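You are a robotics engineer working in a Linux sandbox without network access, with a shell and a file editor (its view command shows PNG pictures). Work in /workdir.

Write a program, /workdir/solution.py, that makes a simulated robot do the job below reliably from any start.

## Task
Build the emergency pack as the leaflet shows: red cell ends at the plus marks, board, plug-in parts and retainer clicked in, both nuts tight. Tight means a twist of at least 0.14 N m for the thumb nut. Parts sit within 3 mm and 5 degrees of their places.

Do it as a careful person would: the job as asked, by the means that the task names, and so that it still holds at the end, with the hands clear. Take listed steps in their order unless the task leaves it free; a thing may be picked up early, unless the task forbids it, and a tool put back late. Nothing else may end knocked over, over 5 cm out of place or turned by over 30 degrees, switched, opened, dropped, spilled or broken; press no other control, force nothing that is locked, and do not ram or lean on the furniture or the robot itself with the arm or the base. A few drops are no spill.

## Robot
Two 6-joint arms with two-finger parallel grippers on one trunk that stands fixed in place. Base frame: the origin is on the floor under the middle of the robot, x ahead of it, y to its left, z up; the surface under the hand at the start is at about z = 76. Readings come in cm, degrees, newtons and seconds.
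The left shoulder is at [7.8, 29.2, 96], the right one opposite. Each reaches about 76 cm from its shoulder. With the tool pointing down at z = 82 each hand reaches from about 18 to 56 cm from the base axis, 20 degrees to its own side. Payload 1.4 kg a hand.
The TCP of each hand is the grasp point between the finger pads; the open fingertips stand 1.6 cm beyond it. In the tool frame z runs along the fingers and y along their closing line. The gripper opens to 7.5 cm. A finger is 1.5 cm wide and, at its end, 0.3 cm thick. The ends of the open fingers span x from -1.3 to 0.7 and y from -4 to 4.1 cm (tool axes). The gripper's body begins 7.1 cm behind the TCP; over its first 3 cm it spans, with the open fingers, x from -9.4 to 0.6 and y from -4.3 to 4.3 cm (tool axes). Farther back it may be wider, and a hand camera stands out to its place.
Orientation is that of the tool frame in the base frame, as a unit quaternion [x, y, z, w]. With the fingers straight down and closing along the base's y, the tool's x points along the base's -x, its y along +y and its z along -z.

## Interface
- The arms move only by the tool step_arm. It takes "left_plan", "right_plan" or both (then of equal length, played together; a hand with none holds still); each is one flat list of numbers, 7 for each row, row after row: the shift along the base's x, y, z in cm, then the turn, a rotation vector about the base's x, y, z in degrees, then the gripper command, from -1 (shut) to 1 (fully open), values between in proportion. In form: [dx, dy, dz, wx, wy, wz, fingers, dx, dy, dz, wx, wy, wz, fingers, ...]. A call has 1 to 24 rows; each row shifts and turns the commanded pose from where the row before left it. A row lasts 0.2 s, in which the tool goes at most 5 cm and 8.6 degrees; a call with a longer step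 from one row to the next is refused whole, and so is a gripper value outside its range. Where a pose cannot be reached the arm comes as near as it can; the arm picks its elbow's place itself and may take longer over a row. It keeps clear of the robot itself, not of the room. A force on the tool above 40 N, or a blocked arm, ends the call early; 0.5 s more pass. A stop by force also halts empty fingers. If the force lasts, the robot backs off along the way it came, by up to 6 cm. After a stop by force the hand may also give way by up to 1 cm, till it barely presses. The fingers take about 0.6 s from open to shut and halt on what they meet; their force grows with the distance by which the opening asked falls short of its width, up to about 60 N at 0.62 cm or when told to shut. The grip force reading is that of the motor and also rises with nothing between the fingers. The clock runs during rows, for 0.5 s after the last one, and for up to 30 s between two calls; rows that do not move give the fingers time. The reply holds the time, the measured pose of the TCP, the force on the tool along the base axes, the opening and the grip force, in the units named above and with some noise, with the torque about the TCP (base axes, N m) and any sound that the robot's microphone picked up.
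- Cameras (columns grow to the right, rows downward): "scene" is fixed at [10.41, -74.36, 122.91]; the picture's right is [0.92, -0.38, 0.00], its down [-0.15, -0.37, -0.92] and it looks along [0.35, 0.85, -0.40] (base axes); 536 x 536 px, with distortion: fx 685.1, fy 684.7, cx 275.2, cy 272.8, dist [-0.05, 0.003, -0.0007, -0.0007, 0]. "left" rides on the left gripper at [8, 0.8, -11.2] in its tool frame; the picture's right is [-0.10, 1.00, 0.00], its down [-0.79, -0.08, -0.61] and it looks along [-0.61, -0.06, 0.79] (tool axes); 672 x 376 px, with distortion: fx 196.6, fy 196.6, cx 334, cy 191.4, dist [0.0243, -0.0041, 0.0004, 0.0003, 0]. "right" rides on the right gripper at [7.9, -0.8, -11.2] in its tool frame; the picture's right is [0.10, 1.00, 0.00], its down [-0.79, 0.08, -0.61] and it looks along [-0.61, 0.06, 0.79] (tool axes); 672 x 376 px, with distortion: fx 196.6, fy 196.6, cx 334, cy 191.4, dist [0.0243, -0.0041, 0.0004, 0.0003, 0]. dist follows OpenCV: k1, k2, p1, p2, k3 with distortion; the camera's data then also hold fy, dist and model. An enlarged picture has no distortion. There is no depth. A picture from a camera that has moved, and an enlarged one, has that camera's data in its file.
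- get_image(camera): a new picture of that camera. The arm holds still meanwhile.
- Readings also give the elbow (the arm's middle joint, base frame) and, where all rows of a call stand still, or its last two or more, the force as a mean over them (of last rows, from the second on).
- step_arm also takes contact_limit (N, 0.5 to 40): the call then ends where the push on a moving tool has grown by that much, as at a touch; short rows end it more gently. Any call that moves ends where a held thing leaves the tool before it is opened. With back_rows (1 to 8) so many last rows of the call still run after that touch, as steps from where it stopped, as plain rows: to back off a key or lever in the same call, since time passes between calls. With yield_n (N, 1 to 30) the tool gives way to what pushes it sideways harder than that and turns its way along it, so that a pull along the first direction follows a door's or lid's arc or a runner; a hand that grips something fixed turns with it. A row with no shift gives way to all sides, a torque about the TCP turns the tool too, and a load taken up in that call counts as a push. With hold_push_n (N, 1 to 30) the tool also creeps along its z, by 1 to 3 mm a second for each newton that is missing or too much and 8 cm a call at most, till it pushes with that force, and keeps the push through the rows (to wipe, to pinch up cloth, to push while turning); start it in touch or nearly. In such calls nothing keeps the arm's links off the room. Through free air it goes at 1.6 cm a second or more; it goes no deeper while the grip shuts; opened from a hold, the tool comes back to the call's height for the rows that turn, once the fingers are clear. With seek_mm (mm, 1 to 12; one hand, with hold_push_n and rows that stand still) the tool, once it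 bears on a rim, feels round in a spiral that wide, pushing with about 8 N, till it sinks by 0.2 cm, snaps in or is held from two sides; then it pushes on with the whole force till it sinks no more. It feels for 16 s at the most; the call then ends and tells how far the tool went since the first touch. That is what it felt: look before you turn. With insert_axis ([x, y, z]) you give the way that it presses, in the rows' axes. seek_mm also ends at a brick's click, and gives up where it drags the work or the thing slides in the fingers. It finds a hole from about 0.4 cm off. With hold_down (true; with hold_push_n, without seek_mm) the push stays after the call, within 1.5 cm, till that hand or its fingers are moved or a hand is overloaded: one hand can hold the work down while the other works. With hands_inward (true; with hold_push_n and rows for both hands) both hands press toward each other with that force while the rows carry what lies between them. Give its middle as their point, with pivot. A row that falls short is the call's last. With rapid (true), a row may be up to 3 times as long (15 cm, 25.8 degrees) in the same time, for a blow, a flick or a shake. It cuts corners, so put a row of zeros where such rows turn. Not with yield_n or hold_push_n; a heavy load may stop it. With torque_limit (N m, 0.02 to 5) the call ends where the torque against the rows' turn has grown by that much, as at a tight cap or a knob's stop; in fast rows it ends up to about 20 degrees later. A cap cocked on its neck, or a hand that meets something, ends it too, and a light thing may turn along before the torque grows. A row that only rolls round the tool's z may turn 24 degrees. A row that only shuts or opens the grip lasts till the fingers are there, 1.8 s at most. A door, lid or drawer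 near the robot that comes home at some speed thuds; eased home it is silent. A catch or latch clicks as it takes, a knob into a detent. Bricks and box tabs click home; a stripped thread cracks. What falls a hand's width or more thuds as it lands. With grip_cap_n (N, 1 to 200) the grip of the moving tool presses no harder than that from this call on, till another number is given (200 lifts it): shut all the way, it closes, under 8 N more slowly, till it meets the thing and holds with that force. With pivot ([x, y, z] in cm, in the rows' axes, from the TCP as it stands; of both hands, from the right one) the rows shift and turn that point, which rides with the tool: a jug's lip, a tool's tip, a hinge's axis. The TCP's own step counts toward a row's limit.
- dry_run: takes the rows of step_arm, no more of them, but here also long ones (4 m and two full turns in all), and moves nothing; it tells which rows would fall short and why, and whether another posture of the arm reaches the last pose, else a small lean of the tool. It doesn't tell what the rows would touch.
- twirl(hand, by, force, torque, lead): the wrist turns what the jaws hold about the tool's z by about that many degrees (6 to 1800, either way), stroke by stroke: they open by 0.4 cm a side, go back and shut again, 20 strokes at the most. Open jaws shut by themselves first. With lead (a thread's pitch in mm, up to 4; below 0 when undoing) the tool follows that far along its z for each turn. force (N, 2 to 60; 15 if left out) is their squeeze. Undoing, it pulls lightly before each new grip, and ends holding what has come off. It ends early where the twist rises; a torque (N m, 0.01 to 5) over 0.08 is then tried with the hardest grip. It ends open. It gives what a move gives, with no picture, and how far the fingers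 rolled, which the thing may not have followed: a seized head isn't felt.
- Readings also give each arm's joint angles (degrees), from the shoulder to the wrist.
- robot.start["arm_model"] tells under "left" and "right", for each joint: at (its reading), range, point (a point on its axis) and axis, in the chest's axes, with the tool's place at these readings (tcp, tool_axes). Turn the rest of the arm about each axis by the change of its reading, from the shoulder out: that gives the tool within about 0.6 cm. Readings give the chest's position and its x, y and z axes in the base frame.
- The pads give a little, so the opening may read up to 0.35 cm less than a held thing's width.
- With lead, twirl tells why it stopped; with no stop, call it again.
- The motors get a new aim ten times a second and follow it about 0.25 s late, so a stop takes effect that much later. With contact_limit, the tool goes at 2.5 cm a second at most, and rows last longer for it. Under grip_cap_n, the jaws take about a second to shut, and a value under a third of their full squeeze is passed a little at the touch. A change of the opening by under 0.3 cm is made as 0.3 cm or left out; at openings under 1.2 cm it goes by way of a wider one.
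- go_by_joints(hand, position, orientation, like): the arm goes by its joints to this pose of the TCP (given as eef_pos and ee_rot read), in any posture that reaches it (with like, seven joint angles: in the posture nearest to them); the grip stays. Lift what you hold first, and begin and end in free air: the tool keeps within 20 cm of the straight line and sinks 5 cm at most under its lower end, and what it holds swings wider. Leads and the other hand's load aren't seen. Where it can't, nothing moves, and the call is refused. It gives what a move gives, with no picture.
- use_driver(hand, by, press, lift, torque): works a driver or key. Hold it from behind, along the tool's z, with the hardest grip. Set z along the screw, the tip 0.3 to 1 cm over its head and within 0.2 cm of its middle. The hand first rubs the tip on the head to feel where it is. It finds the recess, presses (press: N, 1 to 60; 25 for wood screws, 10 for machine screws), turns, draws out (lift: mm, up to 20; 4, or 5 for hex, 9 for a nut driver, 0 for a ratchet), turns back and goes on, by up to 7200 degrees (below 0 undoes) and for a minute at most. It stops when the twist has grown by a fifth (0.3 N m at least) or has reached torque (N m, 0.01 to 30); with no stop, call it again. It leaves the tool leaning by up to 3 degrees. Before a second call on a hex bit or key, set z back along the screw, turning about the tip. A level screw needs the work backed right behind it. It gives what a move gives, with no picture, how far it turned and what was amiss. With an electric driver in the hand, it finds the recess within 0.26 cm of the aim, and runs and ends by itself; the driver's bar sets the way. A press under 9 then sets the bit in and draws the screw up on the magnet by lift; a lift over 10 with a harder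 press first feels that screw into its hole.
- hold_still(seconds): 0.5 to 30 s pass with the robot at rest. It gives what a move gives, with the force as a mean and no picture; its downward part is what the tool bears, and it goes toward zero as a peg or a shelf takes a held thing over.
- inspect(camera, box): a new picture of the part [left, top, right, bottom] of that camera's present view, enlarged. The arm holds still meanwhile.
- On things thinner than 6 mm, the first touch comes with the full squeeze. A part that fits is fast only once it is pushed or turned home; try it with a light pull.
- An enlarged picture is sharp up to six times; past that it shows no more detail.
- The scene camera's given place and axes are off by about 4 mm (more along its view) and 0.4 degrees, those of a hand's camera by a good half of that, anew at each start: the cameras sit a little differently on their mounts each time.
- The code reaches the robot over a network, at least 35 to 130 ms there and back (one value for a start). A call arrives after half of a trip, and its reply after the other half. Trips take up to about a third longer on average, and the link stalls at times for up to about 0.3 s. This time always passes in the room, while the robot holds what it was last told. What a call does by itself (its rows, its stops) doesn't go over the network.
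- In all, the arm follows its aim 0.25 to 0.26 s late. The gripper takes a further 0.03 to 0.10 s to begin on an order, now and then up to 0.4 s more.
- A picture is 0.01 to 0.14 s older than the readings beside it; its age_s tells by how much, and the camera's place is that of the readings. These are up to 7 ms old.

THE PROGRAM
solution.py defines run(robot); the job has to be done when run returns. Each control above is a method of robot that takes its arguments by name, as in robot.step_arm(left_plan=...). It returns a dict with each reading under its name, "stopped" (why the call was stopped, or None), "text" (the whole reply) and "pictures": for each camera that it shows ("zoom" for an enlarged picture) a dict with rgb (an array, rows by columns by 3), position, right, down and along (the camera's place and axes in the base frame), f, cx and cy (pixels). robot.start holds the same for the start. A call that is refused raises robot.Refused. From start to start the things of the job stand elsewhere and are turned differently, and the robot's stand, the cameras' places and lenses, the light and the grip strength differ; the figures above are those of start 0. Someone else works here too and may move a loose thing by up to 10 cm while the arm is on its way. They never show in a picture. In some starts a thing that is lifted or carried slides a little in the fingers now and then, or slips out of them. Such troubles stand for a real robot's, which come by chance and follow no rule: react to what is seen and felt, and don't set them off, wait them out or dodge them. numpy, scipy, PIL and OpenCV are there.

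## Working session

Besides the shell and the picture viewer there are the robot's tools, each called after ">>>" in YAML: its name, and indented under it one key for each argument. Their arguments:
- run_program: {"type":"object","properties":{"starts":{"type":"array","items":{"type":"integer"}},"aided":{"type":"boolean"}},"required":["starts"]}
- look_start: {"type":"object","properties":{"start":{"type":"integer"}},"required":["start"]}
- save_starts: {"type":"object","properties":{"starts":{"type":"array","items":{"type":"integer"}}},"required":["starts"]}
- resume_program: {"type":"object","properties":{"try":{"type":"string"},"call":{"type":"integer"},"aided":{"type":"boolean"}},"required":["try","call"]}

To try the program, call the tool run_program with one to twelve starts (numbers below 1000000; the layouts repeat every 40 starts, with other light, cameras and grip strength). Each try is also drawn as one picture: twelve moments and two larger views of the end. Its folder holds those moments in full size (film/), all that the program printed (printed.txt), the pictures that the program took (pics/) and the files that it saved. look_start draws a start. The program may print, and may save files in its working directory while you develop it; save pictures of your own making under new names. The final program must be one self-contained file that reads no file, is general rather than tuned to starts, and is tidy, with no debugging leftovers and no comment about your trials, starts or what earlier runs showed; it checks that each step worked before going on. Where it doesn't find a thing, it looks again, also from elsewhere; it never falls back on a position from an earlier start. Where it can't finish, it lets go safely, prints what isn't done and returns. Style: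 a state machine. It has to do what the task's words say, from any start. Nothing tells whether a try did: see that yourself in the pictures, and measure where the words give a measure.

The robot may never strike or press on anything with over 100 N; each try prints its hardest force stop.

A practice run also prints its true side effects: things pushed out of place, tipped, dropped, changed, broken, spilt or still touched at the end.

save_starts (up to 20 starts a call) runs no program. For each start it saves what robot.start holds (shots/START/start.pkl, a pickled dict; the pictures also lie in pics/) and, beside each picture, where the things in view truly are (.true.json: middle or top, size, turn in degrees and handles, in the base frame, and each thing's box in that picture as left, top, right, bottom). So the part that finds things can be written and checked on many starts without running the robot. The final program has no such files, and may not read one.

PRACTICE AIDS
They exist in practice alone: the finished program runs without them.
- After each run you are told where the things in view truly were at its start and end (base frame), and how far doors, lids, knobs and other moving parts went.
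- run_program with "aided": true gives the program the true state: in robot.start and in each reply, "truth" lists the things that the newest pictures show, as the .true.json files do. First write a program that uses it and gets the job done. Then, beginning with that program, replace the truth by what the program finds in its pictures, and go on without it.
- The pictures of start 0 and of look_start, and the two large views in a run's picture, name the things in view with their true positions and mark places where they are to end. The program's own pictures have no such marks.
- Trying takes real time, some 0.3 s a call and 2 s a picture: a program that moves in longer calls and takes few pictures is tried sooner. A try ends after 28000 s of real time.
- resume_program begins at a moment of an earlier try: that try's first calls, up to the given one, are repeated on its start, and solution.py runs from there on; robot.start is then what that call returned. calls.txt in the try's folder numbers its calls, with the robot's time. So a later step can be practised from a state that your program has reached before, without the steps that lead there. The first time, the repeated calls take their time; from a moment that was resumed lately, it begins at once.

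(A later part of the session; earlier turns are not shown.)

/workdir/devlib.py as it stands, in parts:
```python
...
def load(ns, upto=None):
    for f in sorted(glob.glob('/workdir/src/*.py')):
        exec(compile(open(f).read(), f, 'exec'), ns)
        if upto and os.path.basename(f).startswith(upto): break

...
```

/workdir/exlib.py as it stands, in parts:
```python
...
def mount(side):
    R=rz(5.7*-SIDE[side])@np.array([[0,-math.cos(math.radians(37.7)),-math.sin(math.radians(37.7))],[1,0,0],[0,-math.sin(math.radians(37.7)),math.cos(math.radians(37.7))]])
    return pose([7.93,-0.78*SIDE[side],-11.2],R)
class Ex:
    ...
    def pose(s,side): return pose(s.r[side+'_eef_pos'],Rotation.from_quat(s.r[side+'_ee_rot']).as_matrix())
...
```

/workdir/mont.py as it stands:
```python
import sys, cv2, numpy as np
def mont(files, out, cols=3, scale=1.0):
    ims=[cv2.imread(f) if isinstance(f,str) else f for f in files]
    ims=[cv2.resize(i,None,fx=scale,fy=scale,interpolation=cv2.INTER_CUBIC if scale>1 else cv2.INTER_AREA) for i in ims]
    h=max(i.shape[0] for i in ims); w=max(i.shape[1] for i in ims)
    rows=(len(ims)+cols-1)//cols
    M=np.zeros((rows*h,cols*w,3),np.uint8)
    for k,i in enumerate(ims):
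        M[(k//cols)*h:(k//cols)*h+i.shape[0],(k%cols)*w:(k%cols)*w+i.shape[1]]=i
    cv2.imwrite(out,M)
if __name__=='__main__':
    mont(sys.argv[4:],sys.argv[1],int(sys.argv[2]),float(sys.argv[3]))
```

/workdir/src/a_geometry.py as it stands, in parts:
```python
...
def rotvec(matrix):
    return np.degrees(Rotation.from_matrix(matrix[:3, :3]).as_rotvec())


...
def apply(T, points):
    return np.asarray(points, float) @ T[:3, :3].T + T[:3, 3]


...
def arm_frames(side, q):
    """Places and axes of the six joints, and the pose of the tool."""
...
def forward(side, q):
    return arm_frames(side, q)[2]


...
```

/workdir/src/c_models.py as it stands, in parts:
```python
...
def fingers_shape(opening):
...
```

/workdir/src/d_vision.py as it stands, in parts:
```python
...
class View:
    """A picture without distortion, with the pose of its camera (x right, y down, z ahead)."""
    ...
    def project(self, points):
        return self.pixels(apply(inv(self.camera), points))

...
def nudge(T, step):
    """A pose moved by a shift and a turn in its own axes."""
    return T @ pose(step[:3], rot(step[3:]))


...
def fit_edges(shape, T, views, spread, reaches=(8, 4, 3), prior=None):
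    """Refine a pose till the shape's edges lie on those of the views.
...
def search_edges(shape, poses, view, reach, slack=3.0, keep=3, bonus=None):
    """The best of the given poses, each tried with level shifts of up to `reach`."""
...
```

>>> run_program:
  starts: [0,3,12,16]
  aided: true

```text
start 0: the program ran to its end; ended at 258 s after 297 calls; force stops 0; side effects: none; picture: runs/007_start0/film.png
truly, at the start (base frame, cm): pack case middle [39.2, 5.8, 78.5], turned -90.0 degrees; battery cell middle [28.8, -13.8, 77.0], turned -136.0 degrees; battery cell middle [32.8, -20.2, 77.3], turned 76.0 degrees; battery cell middle [47.4, -28.1, 76.7], turned -54.0 degrees; pack cover middle [23.3, 9.3, 77.3], turned 94.0 degrees; control board middle [51.4, -9.4, 77.0], turned 81.0 degrees; fuse carrier middle [46.2, 42.2, 77.1], turned -42.0 degrees; current selector middle [24.9, 32.3, 76.6], turned 60.0 degrees; test button middle [51.8, 4.7, 76.5], turned -12.0 degrees; lamp terminal middle [30.6, 19.8, 76.5], turned -35.0 degrees; mains terminal middle [29.5, 31.7, 76.5], turned -156.0 degrees; cell retainer middle [38.3, 32.8, 77.5], turned 163.0 degrees; thumb nut middle [31.4, -0.1, 76.6], turned -91.0 degrees; thumb nut middle [22.3, -11.1, 76.6], turned -122.0 degrees; cell rest middle [29.9, -22.1, 76.8], turned -81.0 degrees; kitting block middle [43.8, 35.4, 76.6], turned -117.0 degrees
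truly, at the end (base frame, cm): pack case middle [39.2, 5.8, 78.5], turned -90.0 degrees; battery cell middle [28.8, -13.8, 77.0], turned -136.0 degrees; battery cell middle [32.8, -20.2, 77.3], turned 76.0 degrees; battery cell middle [47.4, -28.1, 76.7], turned -54.0 degrees; pack cover middle [23.3, 9.3, 77.3], turned 94.0 degrees; control board middle [51.4, -9.4, 77.0], turned 81.0 degrees; fuse carrier middle [46.2, 42.2, 77.1], turned -42.0 degrees; current selector middle [24.9, 32.3, 76.6], turned 60.0 degrees; test button middle [51.8, 4.7, 76.5], turned -12.0 degrees; lamp terminal middle [30.6, 19.8, 76.5], turned -35.0 degrees; mains terminal middle [29.5, 31.7, 76.5], turned -156.0 degrees; cell retainer middle [38.3, 32.8, 77.5], turned 163.0 degrees; thumb nut middle [31.4, -0.1, 76.6], turned -91.0 degrees; thumb nut middle [22.3, -11.1, 76.6], turned -122.0 degrees; kitting block middle [43.8, 35.4, 76.6], turned -117.0 degrees; cell rest middle [29.9, -22.1, 76.8], turned -81.0 degrees
['pack case', 'battery cell', 'pack cover', 'control board', 'fuse carrier', 'current selector', 'test button', 'lamp terminal', 'mains terminal', 'cell retainer', 'thumb nut', 'cell rest', 'kitting block']

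start 3: the program ran to its end; ended at 236 s after 297 calls; force stops 0; side effects: none; picture: runs/007_start3/film.png
truly, at the start (base frame, cm): pack case middle [37.7, 6.0, 78.5], turned -85.0 degrees; battery cell middle [37.3, -12.7, 76.7], turned -128.0 degrees; battery cell middle [44.8, -25.3, 76.7], turned -46.0 degrees; battery cell middle [21.9, -30.6, 76.7], turned 97.0 degrees; pack cover middle [23.7, 0.6, 77.3], turned 101.0 degrees; control board middle [50.0, -9.7, 77.0], turned -120.0 degrees; fuse carrier middle [27.0, 27.2, 76.5], turned 157.0 degrees; current selector middle [40.6, 41.8, 77.2], turned 76.0 degrees; test button middle [54.5, 23.2, 76.5], turned -94.0 degrees; lamp terminal middle [44.9, 7.8, 76.5], turned -157.0 degrees; mains terminal middle [50.3, 8.9, 76.5], turned 10.0 degrees; cell retainer middle [39.5, 27.6, 77.5], turned -116.0 degrees; thumb nut middle [21.7, -21.3, 76.6], turned -28.0 degrees; thumb nut middle [28.5, -30.4, 76.6], turned -113.0 degrees; cell rest middle [36.0, -25.0, 76.8], turned -90.0 degrees; kitting block middle [43.7, 33.8, 76.6], turned -90.0 degrees
truly, at the end (base frame, cm): pack case middle [37.7, 6.0, 78.5], turned -85.0 degrees; battery cell middle [37.3, -12.7, 76.7], turned -128.0 degrees; battery cell middle [44.8, -25.3, 76.7], turned -46.0 degrees; battery cell middle [21.9, -30.6, 76.7], turned 97.0 degrees; pack cover middle [23.7, 0.6, 77.3], turned 101.0 degrees; control board middle [50.0, -9.7, 77.0], turned -120.0 degrees; fuse carrier middle [27.0, 27.2, 76.5], turned 157.0 degrees; current selector middle [40.6, 41.8, 77.2], turned 76.0 degrees; test button middle [54.5, 23.2, 76.5], turned -94.0 degrees; lamp terminal middle [44.9, 7.8, 76.5], turned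 -157.0 degrees; mains terminal middle [50.3, 8.9, 76.5], turned 10.0 degrees; cell retainer middle [39.5, 27.6, 77.5], turned -116.0 degrees; thumb nut middle [21.7, -21.3, 76.6], turned -28.0 degrees; thumb nut middle [28.5, -30.4, 76.6], turned -113.0 degrees; kitting block middle [43.7, 33.8, 76.6], turned -90.0 degrees; leaflet middle [68.7, 2.5, 89.3], turned -94.0 degrees
['pack case', 'battery cell', 'pack cover', 'control board', 'fuse carrier', 'current selector', 'test button', 'lamp terminal', 'mains terminal', 'cell retainer', 'thumb nut', 'cell rest', 'kitting block']

start 12: the program ran to its end; ended at 236 s after 297 calls; force stops 0; side effects: none; picture: runs/007_start12/film.png
truly, at the start (base frame, cm): pack case middle [45.2, 7.0, 78.5], turned -90.0 degrees; battery cell middle [42.2, -17.3, 77.5], turned -89.0 degrees; battery cell middle [34.9, -20.6, 76.7], turned -76.0 degrees; battery cell middle [41.0, -33.5, 76.7], turned 106.0 degrees; pack cover middle [31.4, 7.5, 77.3], turned -64.0 degrees; control board middle [56.0, -25.7, 77.0], turned 25.0 degrees; fuse carrier middle [35.7, 25.0, 76.5], turned 22.0 degrees; current selector middle [50.7, 15.7, 76.6], turned 90.0 degrees; test button middle [47.4, 32.8, 77.1], turned 23.0 degrees; lamp terminal middle [52.9, 49.6, 77.1], turned 125.0 degrees; mains terminal middle [29.7, 26.7, 76.5], turned 141.0 degrees; cell retainer middle [39.5, 36.1, 77.5], turned 116.0 degrees; thumb nut middle [28.6, -14.8, 76.6], turned -124.0 degrees; thumb nut middle [28.7, -24.5, 76.6], turned 61.0 degrees; cell rest middle [42.2, -21.4, 76.8], turned -89.0 degrees; kitting block middle [46.9, 40.3, 76.6], turned -94.0 degrees
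truly, at the end (base frame, cm): pack case middle [45.2, 7.0, 78.5], turned -90.0 degrees; battery cell middle [42.2, -17.3, 77.5], turned -89.0 degrees; battery cell middle [34.9, -20.6, 76.7], turned -76.0 degrees; battery cell middle [41.0, -33.5, 76.7], turned 106.0 degrees; pack cover middle [31.4, 7.5, 77.3], turned -64.0 degrees; control board middle [56.0, -25.7, 77.0], turned 25.0 degrees; fuse carrier middle [35.7, 25.0, 76.5], turned 22.0 degrees; current selector middle [50.7, 15.7, 76.6], turned 90.0 degrees; test button middle [47.4, 32.8, 77.1], turned 23.0 degrees; lamp terminal middle [52.9, 49.6, 77.1], turned 125.0 degrees; mains terminal middle [29.7, 26.7, 76.5], turned 141.0 degrees; cell retainer middle [39.5, 36.1, 77.5], turned 116.0 degrees; thumb nut middle [28.6, -14.8, 76.6], turned -124.0 degrees; thumb nut middle [28.7, -24.5, 76.6], turned 61.0 degrees; cell rest middle [42.2, -21.4, 76.8], turned -89.0 degrees; kitting block middle [46.9, 40.3, 76.6], turned -94.0 degrees
['pack case', 'battery cell', 'pack cover', 'control board', 'fuse carrier', 'current selector', 'test button', 'lamp terminal', 'mains terminal', 'cell retainer', 'thumb nut', 'cell rest', 'kitting block']

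start 16: the program ran to its end; ended at 258 s after 297 calls; force stops 0; side effects: none; picture: runs/007_start16/film.png
truly, at the start (base frame, cm): pack case middle [35.0, -3.0, 78.5], turned -90.0 degrees; battery cell middle [29.0, -22.5, 76.7], turned 169.0 degrees; battery cell middle [30.4, -34.5, 77.5], turned -101.0 degrees; battery cell middle [26.5, -42.0, 77.1], turned 152.0 degrees; pack cover middle [22.7, -2.1, 77.3], turned -90.0 degrees; control board middle [43.0, -30.8, 77.0], turned -68.0 degrees; fuse carrier middle [19.4, 22.4, 76.5], turned 157.0 degrees; current selector middle [42.9, 4.2, 76.6], turned -47.0 degrees; test button middle [40.7, 9.8, 76.5], turned -124.0 degrees; lamp terminal middle [40.4, 31.6, 77.1], turned -8.0 degrees; mains terminal middle [28.7, -4.9, 76.5], turned -43.0 degrees; cell retainer middle [34.9, 17.6, 77.5], turned -120.0 degrees; thumb nut middle [34.3, -23.2, 76.6], turned 98.0 degrees; cell rest middle [30.4, -34.5, 76.8], turned -101.0 degrees; kitting block middle [34.8, 26.7, 76.6], turned -74.0 degrees; leaflet middle [63.0, -4.0, 89.3], turned -100.0 degrees
truly, at the end (base frame, cm): pack case middle [35.0, -3.0, 78.5], turned -90.0 degrees; battery cell middle [29.0, -22.5, 76.7], turned 169.0 degrees; battery cell middle [30.4, -34.5, 77.5], turned -101.0 degrees; battery cell middle [26.5, -42.0, 77.1], turned 152.0 degrees; pack cover middle [22.7, -2.1, 77.3], turned -90.0 degrees; control board middle [43.0, -30.8, 77.0], turned -68.0 degrees; fuse carrier middle [19.4, 22.4, 76.5], turned 157.0 degrees; current selector middle [42.9, 4.2, 76.6], turned -47.0 degrees; test button middle [40.7, 9.8, 76.5], turned -124.0 degrees; lamp terminal middle [40.4, 31.6, 77.1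], turned -8.0 degrees; mains terminal middle [28.7, -4.9, 76.5], turned -43.0 degrees; cell retainer middle [34.9, 17.6, 77.5], turned -120.0 degrees; thumb nut middle [34.3, -23.2, 76.6], turned 98.0 degrees; leaflet middle [63.0, -4.0, 89.3], turned -100.0 degrees; kitting block middle [34.8, 26.7, 76.6], turned -74.0 degrees; cell rest middle [30.4, -34.5, 76.8], turned -101.0 degrees
['pack case', 'battery cell', 'pack cover', 'control board', 'fuse carrier', 'current selector', 'test button', 'lamp terminal', 'mains terminal', 'cell retainer', 'thumb nut', 'cell rest', 'kitting block', 'leaflet']
```

```bash
cd /workdir && cat > tmp/k1.py <<'EOF'
from metro import *
from exlib import mount
import time
case=SHAPES['case']; rng=np.random.default_rng(0); out={}
for st in (0,3,12,16):
    L=pickle.load(open(f'runs/007_start{st}/log.pkl','rb')); tr=pickle.load(open(f'runs/007_start{st}/truth.pkl','rb'))['pack case'][0]
    T0=pose([*tr['centre'][:2],76],rz(tr['yaw']))
    for side in SIDE:
        es=[e for e in L if e['side']==side]
        v=View(es[0]['pic'],mount(side)); f=fit_edges(fingers_shape(es[0]['opening']),np.eye(4),[v],[.2,.2,.2,.25,.25,.25],(14,8,5,3))
        M=inv(f.pose)@mount(side); print(st,side,'fingers',round(f.support,2),f.pose[:3,3],rotvec(f.pose))
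        rec=[]; E=np.eye(4); t=time.time()
        for e in es[1:]:
            v=View(e['pic'],e['T']@M); v.screens=[(fingers_shape(e['opening']),inv(M),0.15)]
            best=fit_edges(case,E@T0,[v],[2,2,2,6,6,6],(10,6,4,3))
            if best.support<0.55:
                for _,T in search_edges(case,[E@T0@pose(rotation=rz(a)) for a in range(-6,7,2)],v,3,4,2):
                    f=fit_edges(case,T,[v],[2,2,2,6,6,6],(8,6,4,3))
                    if f.support>best.support: best=f
            for k in range(4):
                f=fit_edges(case,nudge(best.pose,rng.normal(size=6)*[.1,.1,.3,2,.5,.3]),[v],[2,2,2,6,6,6],(6,4,3))
                if f.support>best.support: best=f
            if best.support>0.5: E=best.pose@inv(T0)
            rec.append(dict(tag=e['tag'],q=e['q'],T=e['T'],C=inv(v.camera)@best.pose,H=best.information,support=best.support,count=best.count))
        print(np.array([r['support'] for r in rec]),round(time.time()-t))
        out[st,side]=dict(rec=rec,M=M,T0=T0)
pickle.dump(out,open('tmp/kin.pkl','wb'))
EOF
./py tmp/k1.py
```

```text
0 left fingers 0.95 [-0.1  -0.02  0.21] [ 0.1  -0.09  0.17]
[0.79 0.77 0.75 0.76 0.76 0.62 0.71 0.78 0.67 0.66 0.61 0.58 0.77 0.65 0.79 0.79 0.65 0.68 0.74 0.73 0.71 0.71 0.7  0.71 0.8  0.58 0.62 0.74 0.64 0.72 0.76 0.7  0.73 0.73 0.74 0.72 0.71 0.79 0.62
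 0.71 0.75 0.81 0.61 0.61 0.61 0.63 0.79 0.8 ] 16
0 right fingers 0.97 [-0.04  0.06 -0.14] [-0.16 -0.06 -0.09]
[0.69 0.7  0.74 0.7  0.71 0.7  0.72 0.71 0.74 0.74 0.75 0.64 0.73 0.72 0.67 0.69 0.74 0.72 0.69 0.7  0.75 0.74 0.74 0.74 0.72 0.7  0.64 0.71 0.77 0.76 0.76 0.72 0.75 0.66 0.74 0.63 0.75 0.74 0.75
 0.67 0.71 0.7  0.69 0.77 0.65 0.75 0.78 0.71] 18
3 left fingers 0.97 [ 0.07 -0.05  0.1 ] [ 0.11 -0.02  0.12]
[0.79 0.79 0.57 0.79 0.81 0.79 0.67 0.73 0.77 0.76 0.75 0.76 0.76 0.8  0.81 0.77 0.79 0.68 0.75 0.62 0.57 0.67 0.66 0.8  0.79 0.81 0.8  0.8  0.75 0.59 0.78 0.59 0.77 0.76 0.77 0.76 0.73 0.8  0.76
 0.79 0.69 0.76 0.79 0.82 0.85 0.77 0.84 0.63] 12
3 right fingers 0.98 [-0.05 -0.    0.13] [-0.04 -0.02 -0.08]
[0.65 0.72 0.69 0.68 0.75 0.74 0.68 0.75 0.77 0.78 0.78 0.68 0.66 0.74 0.77 0.75 0.74 0.74 0.75 0.75 0.79 0.79 0.8  0.78 0.6  0.75 0.72 0.65 0.67 0.79 0.68 0.78 0.8  0.79 0.8  0.79 0.63 0.73 0.79
 0.79 0.79 0.63 0.69 0.62 0.6  0.67 0.74 0.8 ] 17
12 left fingers 0.96 [-0.12  0.14 -0.21] [-0.02 -0.03  0.08]
[0.81 0.8  0.81 0.59 0.82 0.8  0.79 0.76 0.77 0.76 0.76 0.76 0.79 0.7  0.82 0.79 0.76 0.82 0.75 0.74 0.67 0.79 0.79 0.79 0.8  0.72 0.79 0.81 0.83 0.59 0.82 0.83 0.83 0.83 0.83 0.83 0.8  0.82 0.77
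 0.78 0.81 0.68 0.77 0.74 0.77 0.82 0.81 0.82] 13
12 right fingers 0.95 [-0.04  0.08  0.29] [-0.12 -0.09 -0.03]
[0.68 0.62 0.73 0.68 0.74 0.75 0.77 0.76 0.77 0.65 0.77 0.77 0.73 0.72 0.74 0.71 0.72 0.66 0.74 0.71 0.8  0.8  0.81 0.8  0.78 0.78 0.64 0.74 0.77 0.69 0.78 0.56 0.63 0.61 0.61 0.71 0.75 0.66 0.66
 0.66 0.73 0.7  0.72 0.75 0.77 0.71 0.71 0.75] 15
16 left fingers 0.93 [ 0.01 -0.15 -0.09] [-0.04 -0.07  0.13]
[0.59 0.68 0.7  0.66 0.67 0.7  0.65 0.71 0.77 0.73 0.59 0.76 0.73 0.76 0.76 0.74 0.7  0.56 0.69 0.7  0.68 0.67 0.69 0.68 0.69 0.69 0.71 0.77 0.71 0.72 0.73 0.75 0.75 0.77 0.76 0.76 0.69 0.72 0.68
 0.77 0.61 0.6  0.69 0.62 0.65 0.74 0.65 0.74] 11
16 right fingers 0.96 [-0.    0.16 -0.27] [-0.03 -0.07 -0.26]
[0.68 0.71 0.72 0.73 0.68 0.73 0.64 0.67 0.72 0.73 0.74 0.73 0.74 0.68 0.74 0.69 0.71 0.71 0.7  0.66 0.81 0.74 0.73 0.79 0.68 0.71 0.77 0.72 0.73 0.71 0.78 0.64 0.72 0.74 0.74 0.74 0.73 0.69 0.71
 0.69 0.74 0.74 0.78 0.71 0.75 0.75 0.75 0.76] 11
```

```bash
cd /workdir && cat > tmp/k2.py <<'EOF'
from metro import *
from scipy.optimize import least_squares
D=pickle.load(open('tmp/kin.pkl','rb'))
def torques(side,q):
    p,a,T=arm_frames(side,q)
    coms=[( (p[1]+p[2])/2,1.0,1),((p[2]+p[3])/2,0.8,2),((p[3]+p[4])/2,0.4,3),(apply(T,[-3,0,-11]),0.7,5)]
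    return np.array([sum(m*np.cross(c-p[j],[0,0,-9.81])@a[j]/100 for c,m,k in coms if k>=j) for j in range(6)])
def model(side,r,x,M,use):
    q=r['q']; dq=x[:6].copy()
    if 'sag' in use: dq+=x[12:18]*r['tau']
    if 'back' in use: dq+=x[18:24]*r['dir']
    if 'scale' in use: dq+=x[24:30]*(q-[40,40,110,20,90,0])/100
    if 'harm' in use: dq+=x[30:36]*np.sin(np.radians(q))+x[36:42]*np.cos(np.radians(q))
    if 'gs' in use: dq+=x[42:48]*np.tanh(r['tau']/0.1)
    return forward(side,q+dq)@inv(forward(side,q))@r['T']@nudge(M,x[6:12]) if False else forward(side,q+dq)@(inv(forward(side,q))@r['T'])@nudge(M,x[6:12])
sig=np.array([4]*6+[.15]*3+[.3]*3+[1]*6+[.5]*6+[2]*6+[1]*12+[.5]*6+[.05,.05,.02,.05,.05,.3])
def fit(key,use,verbose=False):
    d=D[key]; side=key[1]; R=d['rec']; prev=None; dr=np.zeros(6)
    for r in R:
        r['tau']=torques(side,r['q'])
        if prev is not None: dr=np.where(np.abs(r['q']-prev)>0.15,np.sign(r['q']-prev),dr)
        r['dir']=dr; prev=r['q']
        r['W']=np.linalg.cholesky(np.linalg.inv(np.linalg.inv(r['H'])+np.diag(np.square([.03,.03,.03,.15,.08,.08])))).T
    R=[r for r in R if r['support']>0.67]
    def errs(x):
        T0=nudge(d['T0'],x[-6:]); o=[]
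        for r in R:
            E=inv(T0)@model(side,r,x,d['M'],use)@r['C']; o.append(np.append(E[:3,3],rotvec(E)))
        return np.array(o)
    def res(x): return np.concatenate([r['W']@e for r,e in zip(R,errs(x))]+[x/sig])
    s=least_squares(res,np.zeros(len(sig)),loss='soft_l1',max_nfev=12); E=errs(s.x)
    print(key,use,len(R),'rms',np.sqrt((E**2).mean(0)).round(3),'d',s.x[:6],'m',s.x[6:12])
    for n,a in (('sag',12),('back',18),('scale',24),('harm',30),('gs',42)):
        if n in use: print('      ',n,s.x[a:a+(12 if n=='harm' else 6)])
    return s.x,E,R
if __name__=='__main__':
  for key in list(D)[:4]:
    for use in ((),('sag',),('sag','back')): fit(key,use)
EOF
time ./py tmp/k2.py
```

```text
(0, 'left') () 34 rms [0.35 0.07 0.11 0.77 0.42 0.15] d [ 0.79  0.88 -0.37 -2.79  1.31 -2.52] m [-0.11  0.19 -0.32 -0.11  0.15  0.13]
(0, 'left') ('sag',) 34 rms [0.34 0.06 0.11 0.87 0.41 0.15] d [ 0.98  0.42  0.07 -1.73  1.19 -1.07] m [ 0.12  0.08 -0.31 -0.27 -0.34  0.78]
       sag [-0.    0.08 -0.26  0.63  0.52  0.03]
(0, 'left') ('sag', 'back') 34 rms [0.35 0.08 0.12 1.41 0.46 0.21] d [ 0.95  0.16 -0.06 -0.47  0.8  -0.69] m [ 0.07  0.17 -0.29 -0.17 -0.06  0.77]
       sag [-0.    0.09 -0.38  0.12  0.2  -0.  ]
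       back [-0.08 -0.02 -0.01 -0.09 -0.14  0.03]
(0, 'right') () 42 rms [0.1  0.08 0.1  1.25 0.53 0.17] d [ 0.6   0.52  0.14 -1.68  0.14 -2.4 ] m [-0.35  0.26 -0.25 -0.02  0.87 -1.25]
(0, 'right') ('sag',) 42 rms [0.1  0.08 0.1  1.24 0.54 0.17] d [ 0.53  0.52 -0.3  -1.75  0.14 -2.3 ] m [-0.34  0.11 -0.1   0.01  0.91 -1.36]
       sag [ 0.   -0.01  0.1   0.31  0.72 -0.04]
(0, 'right') ('sag', 'back') 42 rms [0.11 0.06 0.1  1.27 0.54 0.17] d [ 0.39  0.3  -0.13 -0.83  0.13 -1.86] m [-0.36  0.12 -0.17 -0.1   0.89 -1.4 ]
       sag [ 0.    0.02 -0.09  0.17  0.2  -0.03]
       back [-0.08 -0.01 -0.01 -0.09 -0.14 -0.  ]
(3, 'left') () 39 rms [0.11 0.1  0.14 0.96 0.38 0.28] d [ 0.16  0.78  0.2   1.06  1.78 -0.7 ] m [-0.01  0.19 -0.2  -0.07 -0.03 -0.03]
(3, 'left') ('sag',) 39 rms [0.11 0.1  0.14 0.96 0.42 0.27] d [ 0.15 -0.17 -0.19  1.22  1.84 -0.43] m [ 0.05  0.06 -0.03  0.04 -0.15  0.1 ]
       sag [0.   0.03 0.09 0.83 0.24 0.01]
(3, 'left') ('sag', 'back') 39 rms [0.11 0.1  0.14 0.96 0.45 0.27] d [ 0.33  0.56 -0.83  1.24  1.83 -0.43] m [-0.01 -0.01  0.05  0.07 -0.    0.02]
       sag [ 0.    0.02  0.11  1.15 -0.03 -0.33]
       back [-0.1  -0.03 -0.01  0.03 -0.08 -0.03]
(3, 'right') () 39 rms [0.18 0.13 0.27 1.41 0.96 0.34] d [ 0.31  0.6   0.51  1.6   1.38 -4.73] m [-0.    0.13 -0.17 -0.15 -0.02  0.07]
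(3, 'right') ('sag',) 39 rms [0.18 0.11 0.27 1.41 0.96 0.33] d [-0.13 -0.05 -0.04  0.8   1.38 -2.61] m [-0.5   0.05 -0.08 -0.18  1.4  -1.72]
       sag [-0.    0.04  0.31  0.43 -0.16 -0.16]
(3, 'right') ('sag', 'back') 39 rms [0.2  0.14 0.27 1.41 1.21 0.48] d [ 0.39  0.07  0.07  0.25  1.11 -1.84] m [-0.36  0.04  0.03  0.01  0.86 -1.52]
       sag [ 0.    0.01  0.36  0.07 -0.05 -0.02]
       back [-0.1  -0.05 -0.01 -0.04  0.05 -0.21]
real	0m46.341s
user	0m58.103s
sys	0m0.142s
```

```bash
cd /workdir && cat > tmp/k2.py <<'EOF'
from metro import *
D=pickle.load(open('tmp/kin.pkl','rb'))
def torques(side,q):
    p,a,T=arm_frames(side,q)
    coms=[( (p[1]+p[2])/2,1.0,1),((p[2]+p[3])/2,0.8,2),((p[3]+p[4])/2,0.4,3),(apply(T,[-3,0,-11]),0.7,5)]
    return np.array([sum(m*np.cross(c-p[j],[0,0,-9.81])@a[j]/100 for c,m,k in coms if k>=j) for j in range(6)])
FE={'off':(lambda r:np.eye(6),4),'sag':(lambda r:np.diag(r['tau']),1),'back':(lambda r:np.diag(r['dir']),.5),'scale':(lambda r:np.diag((r['q']-[40,40,110,20,90,0])/100),2),
 'sin':(lambda r:np.diag(np.sin(np.radians(r['q']))),1),'cos':(lambda r:np.diag(np.cos(np.radians(r['q']))),1),'gs':(lambda r:np.diag(np.tanh(r['tau']/0.05)),.5)}
def fit(key,use,verbose=False,msig=(.05,.05,.1,.3,.3,.3),minsup=0.67):
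    d=D[key]; side=key[1]; R=d['rec']; prev=None; dr=np.zeros(6)
    for r in R:
        r['tau']=torques(side,r['q'])
        if prev is not None: dr=np.where(np.abs(r['q']-prev)>0.15,np.sign(r['q']-prev),dr)
        r['dir']=dr; prev=r['q']
        r['W']=np.linalg.cholesky(np.linalg.inv(np.linalg.inv(r['H'])+np.diag(np.square([.02,.02,.02,.1,.05,.05])))).T
        r['F']=np.hstack([FE[u][0](r) for u in use]); r['fix']=inv(forward(side,r['q']))@r['T']
    R=[r for r in R if r['support']>minsup]; n=6*len(use)
    sig=np.concatenate([[FE[u][1]]*6 for u in use]+[msig,[.05,.05,.02,.05,.05,.3]]); x=np.zeros(len(sig))
    def err(r,dq,m,t):
        E=inv(nudge(d['T0'],t))@forward(side,r['q']+dq)@r['fix']@nudge(d['M'],m)@r['C']; return np.append(E[:3,3],rotvec(E))
    for it in range(6):
        H=np.diag(1/sig**2); g=-x/sig**2; E=[]; chi=[]
        for r in R:
            v=np.concatenate([r['F']@x[:n],x[n:]]); e=err(r,*v.reshape(3,6)); E.append(e)
            if it<2:
                J=np.array([(err(r,*(v+1e-3*k).reshape(3,6))-e)/1e-3 for k in np.eye(18)]).T; r['J']=r['W']@np.hstack([J[:,:6]@r['F'],J[:,6:]])
            w=r['W']@e; c=np.linalg.norm(w); chi.append(c); k=1/(1+(c/4)**2) if it else 1; H+=k*r['J'].T@r['J']; g-=k*r['J'].T@w
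        x+=np.linalg.solve(H,g)
    E=np.array(E)
    print(key,'+'.join(use),len(R),'chi',round(np.median(chi),1),'mad',(1.48*np.median(np.abs(E),0)).round(3),'m',x[n:n+6])
    print('      ',*[f'{u} {x[6*i:6*i+6]}' for i,u in enumerate(use)])
    if verbose:
        for r,e in zip(R,E): print(r['tag'],round(r['support'],2),r['q'].round(1),e)
    return x,E,R
if __name__=='__main__':
  fit((12,'left'),('off',),True)
  for key in list(D)[2:6]:
    for use in (('off','sag'),('off','sag','back'),('off','sag','back','gs'),('off','sag','back','sin','cos')): fit(key,use)
EOF
time ./py tmp/k2.py
```

```text
(12, 'left') off 45 chi 4.2 mad [0.11 0.08 0.05 0.75 0.23 0.19] m [ 0.01  0.11  0.05  0.09 -0.11 -0.1 ]
       off [ 0.31  0.49 -0.17  0.54  2.39  3.65]
c 0.81 [ 40.8  32.3  72.9  68.1 105.9 -14.9] [-0.07  0.02  0.01 -0.47 -0.15  0.  ]
c 0.8 [ 46.1  34.9  71.7  70.2 108.4 -14.4] [-0.07 -0.01  0.   -0.53 -0.1   0.05]
c 0.81 [ 45.5  31.6  78.4  65.2  93.3 -25.8] [-0.01  0.02  0.02 -0.64 -0.23  0.14]
c 0.82 [26.3 40.5 66.  69.5 90.6  7.2] [ 0.01 -0.05  0.01 -0.17 -0.28 -0.13]
c 0.8 [ 51.3  49.4  45.5  81.7 113.5   0.3] [-0.02 -0.02  0.04 -0.67 -0.14  0.07]
c 0.79 [ 42.2  64.5  31.2  75.1 102.9 -25. ] [ 0.28  0.03 -0.07  1.66  0.05 -0.09]
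c 0.76 [ 41.7  46.2  48.5  77.4 106.9 -35.4] [-0.1   0.22 -0.32  4.73 -1.06 -0.07]
d 0.77 [ 41.3  47.3  46.3  78.1 106.9 -35.9] [-0.13  0.11 -0.2   2.82  0.62  0.22]
d 0.76 [ 41.6  46.1  48.8  77.3 106.9 -35.8] [ 0.09  0.03 -0.16  2.74  0.51  0.05]
d 0.76 [ 41.2  45.   50.6  76.5 106.9 -36. ] [-0.13  0.19 -0.19  2.64  0.79  0.28]
d 0.76 [ 41.6  46.   48.5  77.4 106.9 -35.8] [ 0.06 -0.   -0.14  1.76  0.5  -0.09]
c 0.79 [ 28.8  31.1  82.7  66.1  77.6 -73.8] [-0.04 -0.1   0.01 -1.47 -0.   -0.08]
c 0.7 [ 15.   38.2  78.1  52.1  63.4 -64. ] [ 0.25 -0.03  0.08  2.22  0.75 -0.25]
c 0.82 [ 29.2  46.1  65.3  55.2  76.5 -80. ] [-0.11  0.09  0.02  0.02 -0.17 -0.12]
c 0.79 [ 20.2  26.7  90.9  48.   72.6 -91.9] [-0.06  0.01  0.02 -0.75 -0.23 -0.09]
c 0.76 [ 29.2  22.4 104.4  38.9  88.6 -98.4] [-0.06 -0.05  0.02 -0.18  0.14 -0.17]
c 0.82 [ 52.2  39.9  74.3  57.  105.7 -76.8] [ 0.01  0.01  0.04 -0.2  -0.05 -0.09]
c 0.75 [ 47.3  38.5  61.1  75.6 112.7 -76. ] [-0.07 -0.02  0.08 -0.89 -0.64 -0.07]
c 0.74 [ 47.8  23.9  95.2  43.6 109.3 -61.3] [ 0.15 -0.09  0.06 -0.36 -0.03 -0.11]
d 0.79 [ 47.7  24.   95.1  43.6 109.2 -61.3] [ 0.1  -0.11  0.06 -0.53 -0.04 -0.13]
d 0.79 [ 47.4  23.2  96.2  43.2 109.2 -61.5] [-0.09  0.06  0.02 -0.32 -0.01  0.14]
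d 0.79 [ 47.8  23.9  95.2  43.4 109.2 -61.3] [ 0.11 -0.08 -0.01 -0.41  0.01 -0.13]
c 0.8 [ 28.5  16.   94.5  52.2  86.9 -40.2] [-0.02  0.02  0.01 -0.48 -0.29 -0.07]
c 0.72 [ 25.4  18.5  89.8  62.4  75.6 -32.6] [-0.23 -0.1   0.25 -1.41 -0.26  0.13]
c 0.79 [ 34.1 -10.8 131.   29.7  91.1 -24.6] [ 0.04 -0.01 -0.03 -0.14 -0.17 -0.16]
c 0.81 [ 25.  -11.8 136.2  25.8  72.3 -45.9] [ 0.13 -0.12  0.03 -0.33 -0.16 -0.22]
c 0.83 [ 18.1  17.3 111.1  24.6  83.7  10.7] [-0.09  0.06 -0.01 -0.19 -0.17 -0.05]
c 0.82 [ 39.1  23.9  96.3  40.8 116.1  39.7] [-0.04  0.06  0.04 -0.2  -0.02  0.13]
c 0.83 [ 45.6  11.9  99.6  43.5 116.5  17.6] [ 0.07  0.02  0.03 -0.26 -0.19 -0.11]
d 0.83 [ 45.1  12.2  99.2  43.2 116.2  16.7] [-0.07  0.03 -0.05 -0.52 -0.11  0.1 ]
d 0.83 [ 45.6  11.8  99.9  43.2 116.2  17. ] [ 0.14 -0.01  0.01 -0.3  -0.16 -0.16]
d 0.83 [ 45.1  10.9 100.9  43.  116.2  16.7] [-0.07  0.06  0.01 -0.38 -0.09  0.19]
d 0.83 [ 45.5  11.6 100.   43.1 116.2  16.9] [ 0.15 -0.05 -0.   -0.42 -0.15 -0.17]
c 0.8 [ 35.   43.5  66.1  59.9 112.2  48. ] [-0.01 -0.02 -0.   -0.21 -0.07 -0.19]
c 0.82 [ 36.6  26.5  86.7  47.2 103.7  64.3] [ 0.12 -0.01  0.04 -0.18 -0.12 -0.22]
c 0.77 [35.7 37.3 84.4 41.6 99.5 75.5] [ 0.22 -0.03  0.15 -1.03  0.    0.04]
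c 0.78 [ 50.1  14.8 109.5  40.3 117.2  92.9] [ 0.03  0.05 -0.01 -0.21 -0.06  0.13]
c 0.81 [ 34.5  13.4 118.6  31.6 115.1  92.8] [-0.01 -0.06 -0.01 -0.37  0.16 -0.08]
c 0.68 [-3.  33.6 82.2 78.6 61.2 59.6] [-0.11 -0.09 -0.52  0.66  5.17  1.19]
c 0.77 [ 7.4 38.1 80.2 66.5 56.1 56.4] [-0.07 -0.04 -0.    1.14 -0.41  0.09]
c 0.74 [ 50.2  39.9  63.9  78.7 115.5  73.3] [ 0.21 -0.66  0.66 -0.85 -1.67 -2.06]
d 0.77 [ 49.6  41.   62.3  79.3 115.6  72.8] [ 0.14 -0.33  0.35 -1.41 -0.25 -0.39]
d 0.82 [ 50.1  40.5  63.4  79.3 115.6  73. ] [ 0.09 -0.13  0.02 -0.51  0.   -0.2 ]
d 0.81 [ 49.7  39.3  65.4  78.3 115.6  72.9] [-0.07  0.02 -0.02 -0.48 -0.01 -0.03]
d 0.82 [ 50.2  40.2  63.5  79.1 115.6  73.1] [ 0.06 -0.17 -0.05 -0.59  0.01 -0.17]
(3, 'left') off+sag 39 chi 3.7 mad [0.1  0.09 0.08 0.77 0.27 0.18] m [-0.   -0.03  0.11  0.11 -0.02  0.03]
       off [ 0.01  1.22 -0.96  1.74  1.9  -0.55] sag [ 0.   -0.02 -0.08  1.42 -0.02 -0.4 ]
(3, 'left') off+sag+back 39 chi 2.7 mad [0.03 0.06 0.08 0.65 0.23 0.16] m [-0.    0.    0.06  0.11 -0.    0.05]
       off [ 0.02  1.34 -1.23  1.54  1.88 -0.36] sag [ 0.   -0.03  0.01  1.31 -0.62 -0.92] back [-0.11 -0.03 -0.01  0.02 -0.09 -0.05]
(3, 'left') off+sag+back+gs 39 chi 2.6 mad [0.04 0.05 0.07 0.64 0.24 0.17] m [-0.01  0.    0.06  0.1   0.01  0.08]
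       off [ 0.01  1.37 -0.98  1.54  1.86 -0.29] sag [ 0.   -0.03 -0.06  0.97 -0.84 -0.05] back [-0.12 -0.02 -0.    0.02 -0.09 -0.05] gs [ 0.    0.02 -0.02  0.09  0.03 -0.11]
(3, 'left') off+sag+back+sin+cos 39 chi 2.3 mad [0.04 0.05 0.06 0.65 0.27 0.22] m [ 0.    0.    0.01  0.03 -0.03 -0.04]
       off [ 0.24  0.63 -0.87  0.3   1.27 -0.37] sag [ 0.   -0.03 -0.1   1.19 -0.31 -1.67] back [-0.11 -0.03 -0.    0.02 -0.08 -0.03] sin [-0.3   0.03 -0.27  1.01  0.69 -0.07] cos [-0.06  1.11  0.14  0.89 -0.14 -0.12]
(3, 'right') off+sag 39 chi 5.2 mad [0.14 0.1  0.11 0.99 0.6  0.2 ] m [-0.01  0.04  0.11  0.14  0.02  0.02]
       off [-0.4   1.69 -0.55  2.36  1.53 -4.87] sag [ 0.   -0.02 -0.28  1.61 -0.54 -1.29]
(3, 'right') off+sag+back 39 chi 4.3 mad [0.11 0.06 0.12 0.95 0.48 0.14] m [ 0.    0.01  0.1   0.09 -0.01 -0.08]
       off [-0.4   2.08 -1.31  2.54  1.54 -4.71] sag [ 0.   -0.06 -0.13  1.41 -1.17 -1.26] back [-0.1   0.01  0.02  0.01 -0.12 -0.01]
(3, 'right') off+sag+back+gs 39 chi 3.8 mad [0.09 0.07 0.13 0.84 0.51 0.14] m [-0.01  0.01  0.08  0.11 -0.03 -0.01]
       off [-0.34  2.13 -1.23  2.42  1.61 -4.67] sag [ 0.   -0.08 -0.14  1.07  0.11 -0.13] back [-0.11  0.01  0.03  0.02 -0.11 -0.01] gs [ 0.    0.03 -0.02  0.13 -0.18 -0.1 ]
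(3, 'right') off+sag+back+sin+cos 39 chi 4.0 mad [0.09 0.08 0.09 1.   0.34 0.15] m [ 0.   -0.03  0.07 -0.12 -0.   -0.04]
       off [-1.8  -0.96 -2.96  2.34  1.57 -4.7 ] sag [ 0.    0.29  0.17 -0.03 -1.18 -2.5 ] back [-0.1  -0.    0.01  0.01 -0.14  0.  ] sin [ 0.74 -0.5  -0.48  0.45  0.   -0.03] cos [ 1.32  1.7  -0.6   1.26  0.21 -0.18]
(12, 'left') off+sag 45 chi 3.9 mad [0.12 0.07 0.04 0.73 0.19 0.19] m [ 0.01  0.02  0.16  0.11 -0.06 -0.08]
       off [ 0.35  0.35 -0.74  0.79  2.39  3.79] sag [ 0.    0.03  0.05  0.67  0.15 -0.01]
(12, 'left') off+sag+back 45 chi 2.9 mad [0.06 0.05 0.03 0.68 0.24 0.2 ] m [ 0.02  0.04  0.13  0.07 -0.06 -0.25]
       off [ 0.38  0.53 -1.34  0.72  2.45  3.67] sag [ 0.    0.01  0.23  0.31 -0.07 -0.08] back [-0.09  0.01  0.02  0.   -0.07 -0.01]
(12, 'left') off+sag+back+gs 45 chi 2.9 mad [0.05 0.06 0.04 0.61 0.25 0.19] m [ 0.02  0.04  0.13  0.06 -0.03 -0.2 ]
       off [ 0.39  0.46 -1.36  0.7   2.47  3.76] sag [ 0.    0.01  0.26  0.05 -0.52 -0.04] back [-0.09  0.01  0.02  0.   -0.07 -0.01] gs [ 0.    0.01 -0.02  0.06  0.1  -0.01]
(12, 'left') off+sag+back+sin+cos 45 chi 2.7 mad [0.06 0.06 0.05 0.65 0.3  0.16] m [ 0.03  0.05  0.08  0.04 -0.05 -0.29]
       off [ 0.71 -0.32 -0.89  0.87  1.97  3.81] sag [0.   0.06 0.09 0.26 0.29 0.01] back [-0.09  0.01  0.03  0.   -0.08 -0.02] sin [-0.25 -0.3  -0.12 -0.23  0.52  0.03] cos [-0.22  0.96  0.21  0.08 -0.28 -0.13]
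(12, 'right') off+sag 37 chi 3.8 mad [0.09 0.09 0.1  0.86 0.32 0.17] m [-0.    0.02  0.03 -0.09 -0.01  0.07]
       off [-1.49  1.48 -0.91  2.12 -1.45  2.86] sag [ 0.   -0.03 -0.01  0.94  0.2   0.73]
(12, 'right') off+sag+back 37 chi 3.1 mad [0.07 0.08 0.08 0.68 0.3  0.15] m [ 0.01  0.01  0.01 -0.1  -0.   -0.09]
       off [-1.43  1.49 -1.66  2.11 -1.36  3.01] sag [ 0.   -0.04  0.19  0.72  0.29  0.5 ] back [-0.07 -0.04  0.02  0.02 -0.05 -0.  ]
(12, 'right') off+sag+back+gs 37 chi 3.1 mad [0.07 0.08 0.08 0.68 0.3  0.17] m [ 0.01  0.02 -0.   -0.1  -0.   -0.08]
       off [-1.43  1.49 -1.68  2.12 -1.37  3.  ] sag [ 0.   -0.04  0.21  0.69  0.44  0.04] back [-0.07 -0.03  0.02  0.02 -0.05 -0.01] gs [ 0.    0.02 -0.03 -0.01 -0.03  0.08]
(12, 'right') off+sag+back+sin+cos 37 chi 2.8 mad [0.09 0.07 0.09 0.65 0.33 0.17] m [ 0.01 -0.03 -0.05 -0.16 -0.   -0.03]
       off [-1.31  2.73 -2.44  2.13 -1.18  3.03] sag [ 0.   -0.19  0.18  1.09  0.56  0.01] back [-0.08 -0.04  0.    0.01 -0.07  0.03] sin [ 0.1   0.87  0.77  0.29 -0.17 -0.07] cos [-0.24 -0.61 -0.17 -0.37 -0.35 -0.22]
real	0m7.585s
user	0m7.609s
sys	0m0.140s
```

```bash
cd /workdir && cat > tmp/k3.py <<'EOF'
from k2 import *
case=SHAPES['case']; ims=[]
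for key,idx in (((12,'left'),(6,7,11)),((3,'right'),(3,))):
    x,E,R=fit(key,('off','sag','back')); d=D[key]; side=key[1]
    es=[e for e in pickle.load(open(f'runs/007_start{key[0]}/log.pkl','rb')) if e['side']==side][1:]
    for i in idx:
        r=d['rec'][i]; cam=forward(side,r['q']+r['F']@x[:18])@r['fix']@nudge(d['M'],x[18:24]); v=View(es[i]['pic'],cam)
        im=ov(v,[(case,nudge(d['T0'],x[-6:]),(255,0,255))],2); u,w=(v.project(apply(d['T0'],[0,0,1]))*2).astype(int); u=np.clip(u,450,894); w=np.clip(w,250,506); ims.append(im[w-250:w+250,u-450:u+450])
mont(ims,'tmp/a.png',2)
EOF
PYTHONPATH=tmp ./py tmp/k3.py
```

```text
Traceback (most recent call last):
  File "/workdir/tmp/k3.py", line 1, in <module>
    from k2 import *
  File "/workdir/tmp/k2.py", line 1, in <module>
    from metro import *
  File "/workdir/metro.py", line 3, in <module>
    import devlib, pickle; devlib.load(globals())
                           ~~~~~~~~~~~^^^^^^^^^^^
  File "/workdir/devlib.py", line 5, in load
    exec(compile(open(f).read(), f, 'exec'), ns)
    ~~~~^^^^^^^^^^^^^^^^^^^^^^^^^^^^^^^^^^^^^^^^
  File "/workdir/src/a_geometry.py", line 3, in <module>
    import cv2
ModuleNotFoundError: No module named 'cv2'
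```

View /workdir/tmp/a.png

```text
The path /workdir/tmp/a.png does not exist. Please provide a valid path.
```

```bash
cd /workdir && echo $PYTHONPATH && ./py tmp/k3.py
```

```text
(12, 'left') off+sag+back 45 chi 2.9 mad [0.06 0.05 0.03 0.68 0.24 0.2 ] m [ 0.02  0.04  0.13  0.07 -0.06 -0.25]
       off [ 0.38  0.53 -1.34  0.72  2.45  3.67] sag [ 0.    0.01  0.23  0.31 -0.07 -0.08] back [-0.09  0.01  0.02  0.   -0.07 -0.01]
(3, 'right') off+sag+back 39 chi 4.3 mad [0.11 0.06 0.12 0.95 0.48 0.14] m [ 0.    0.01  0.1   0.09 -0.01 -0.08]
       off [-0.4   2.08 -1.31  2.54  1.54 -4.71] sag [ 0.   -0.06 -0.13  1.41 -1.17 -1.26] back [-0.1   0.01  0.02  0.01 -0.12 -0.01]
```

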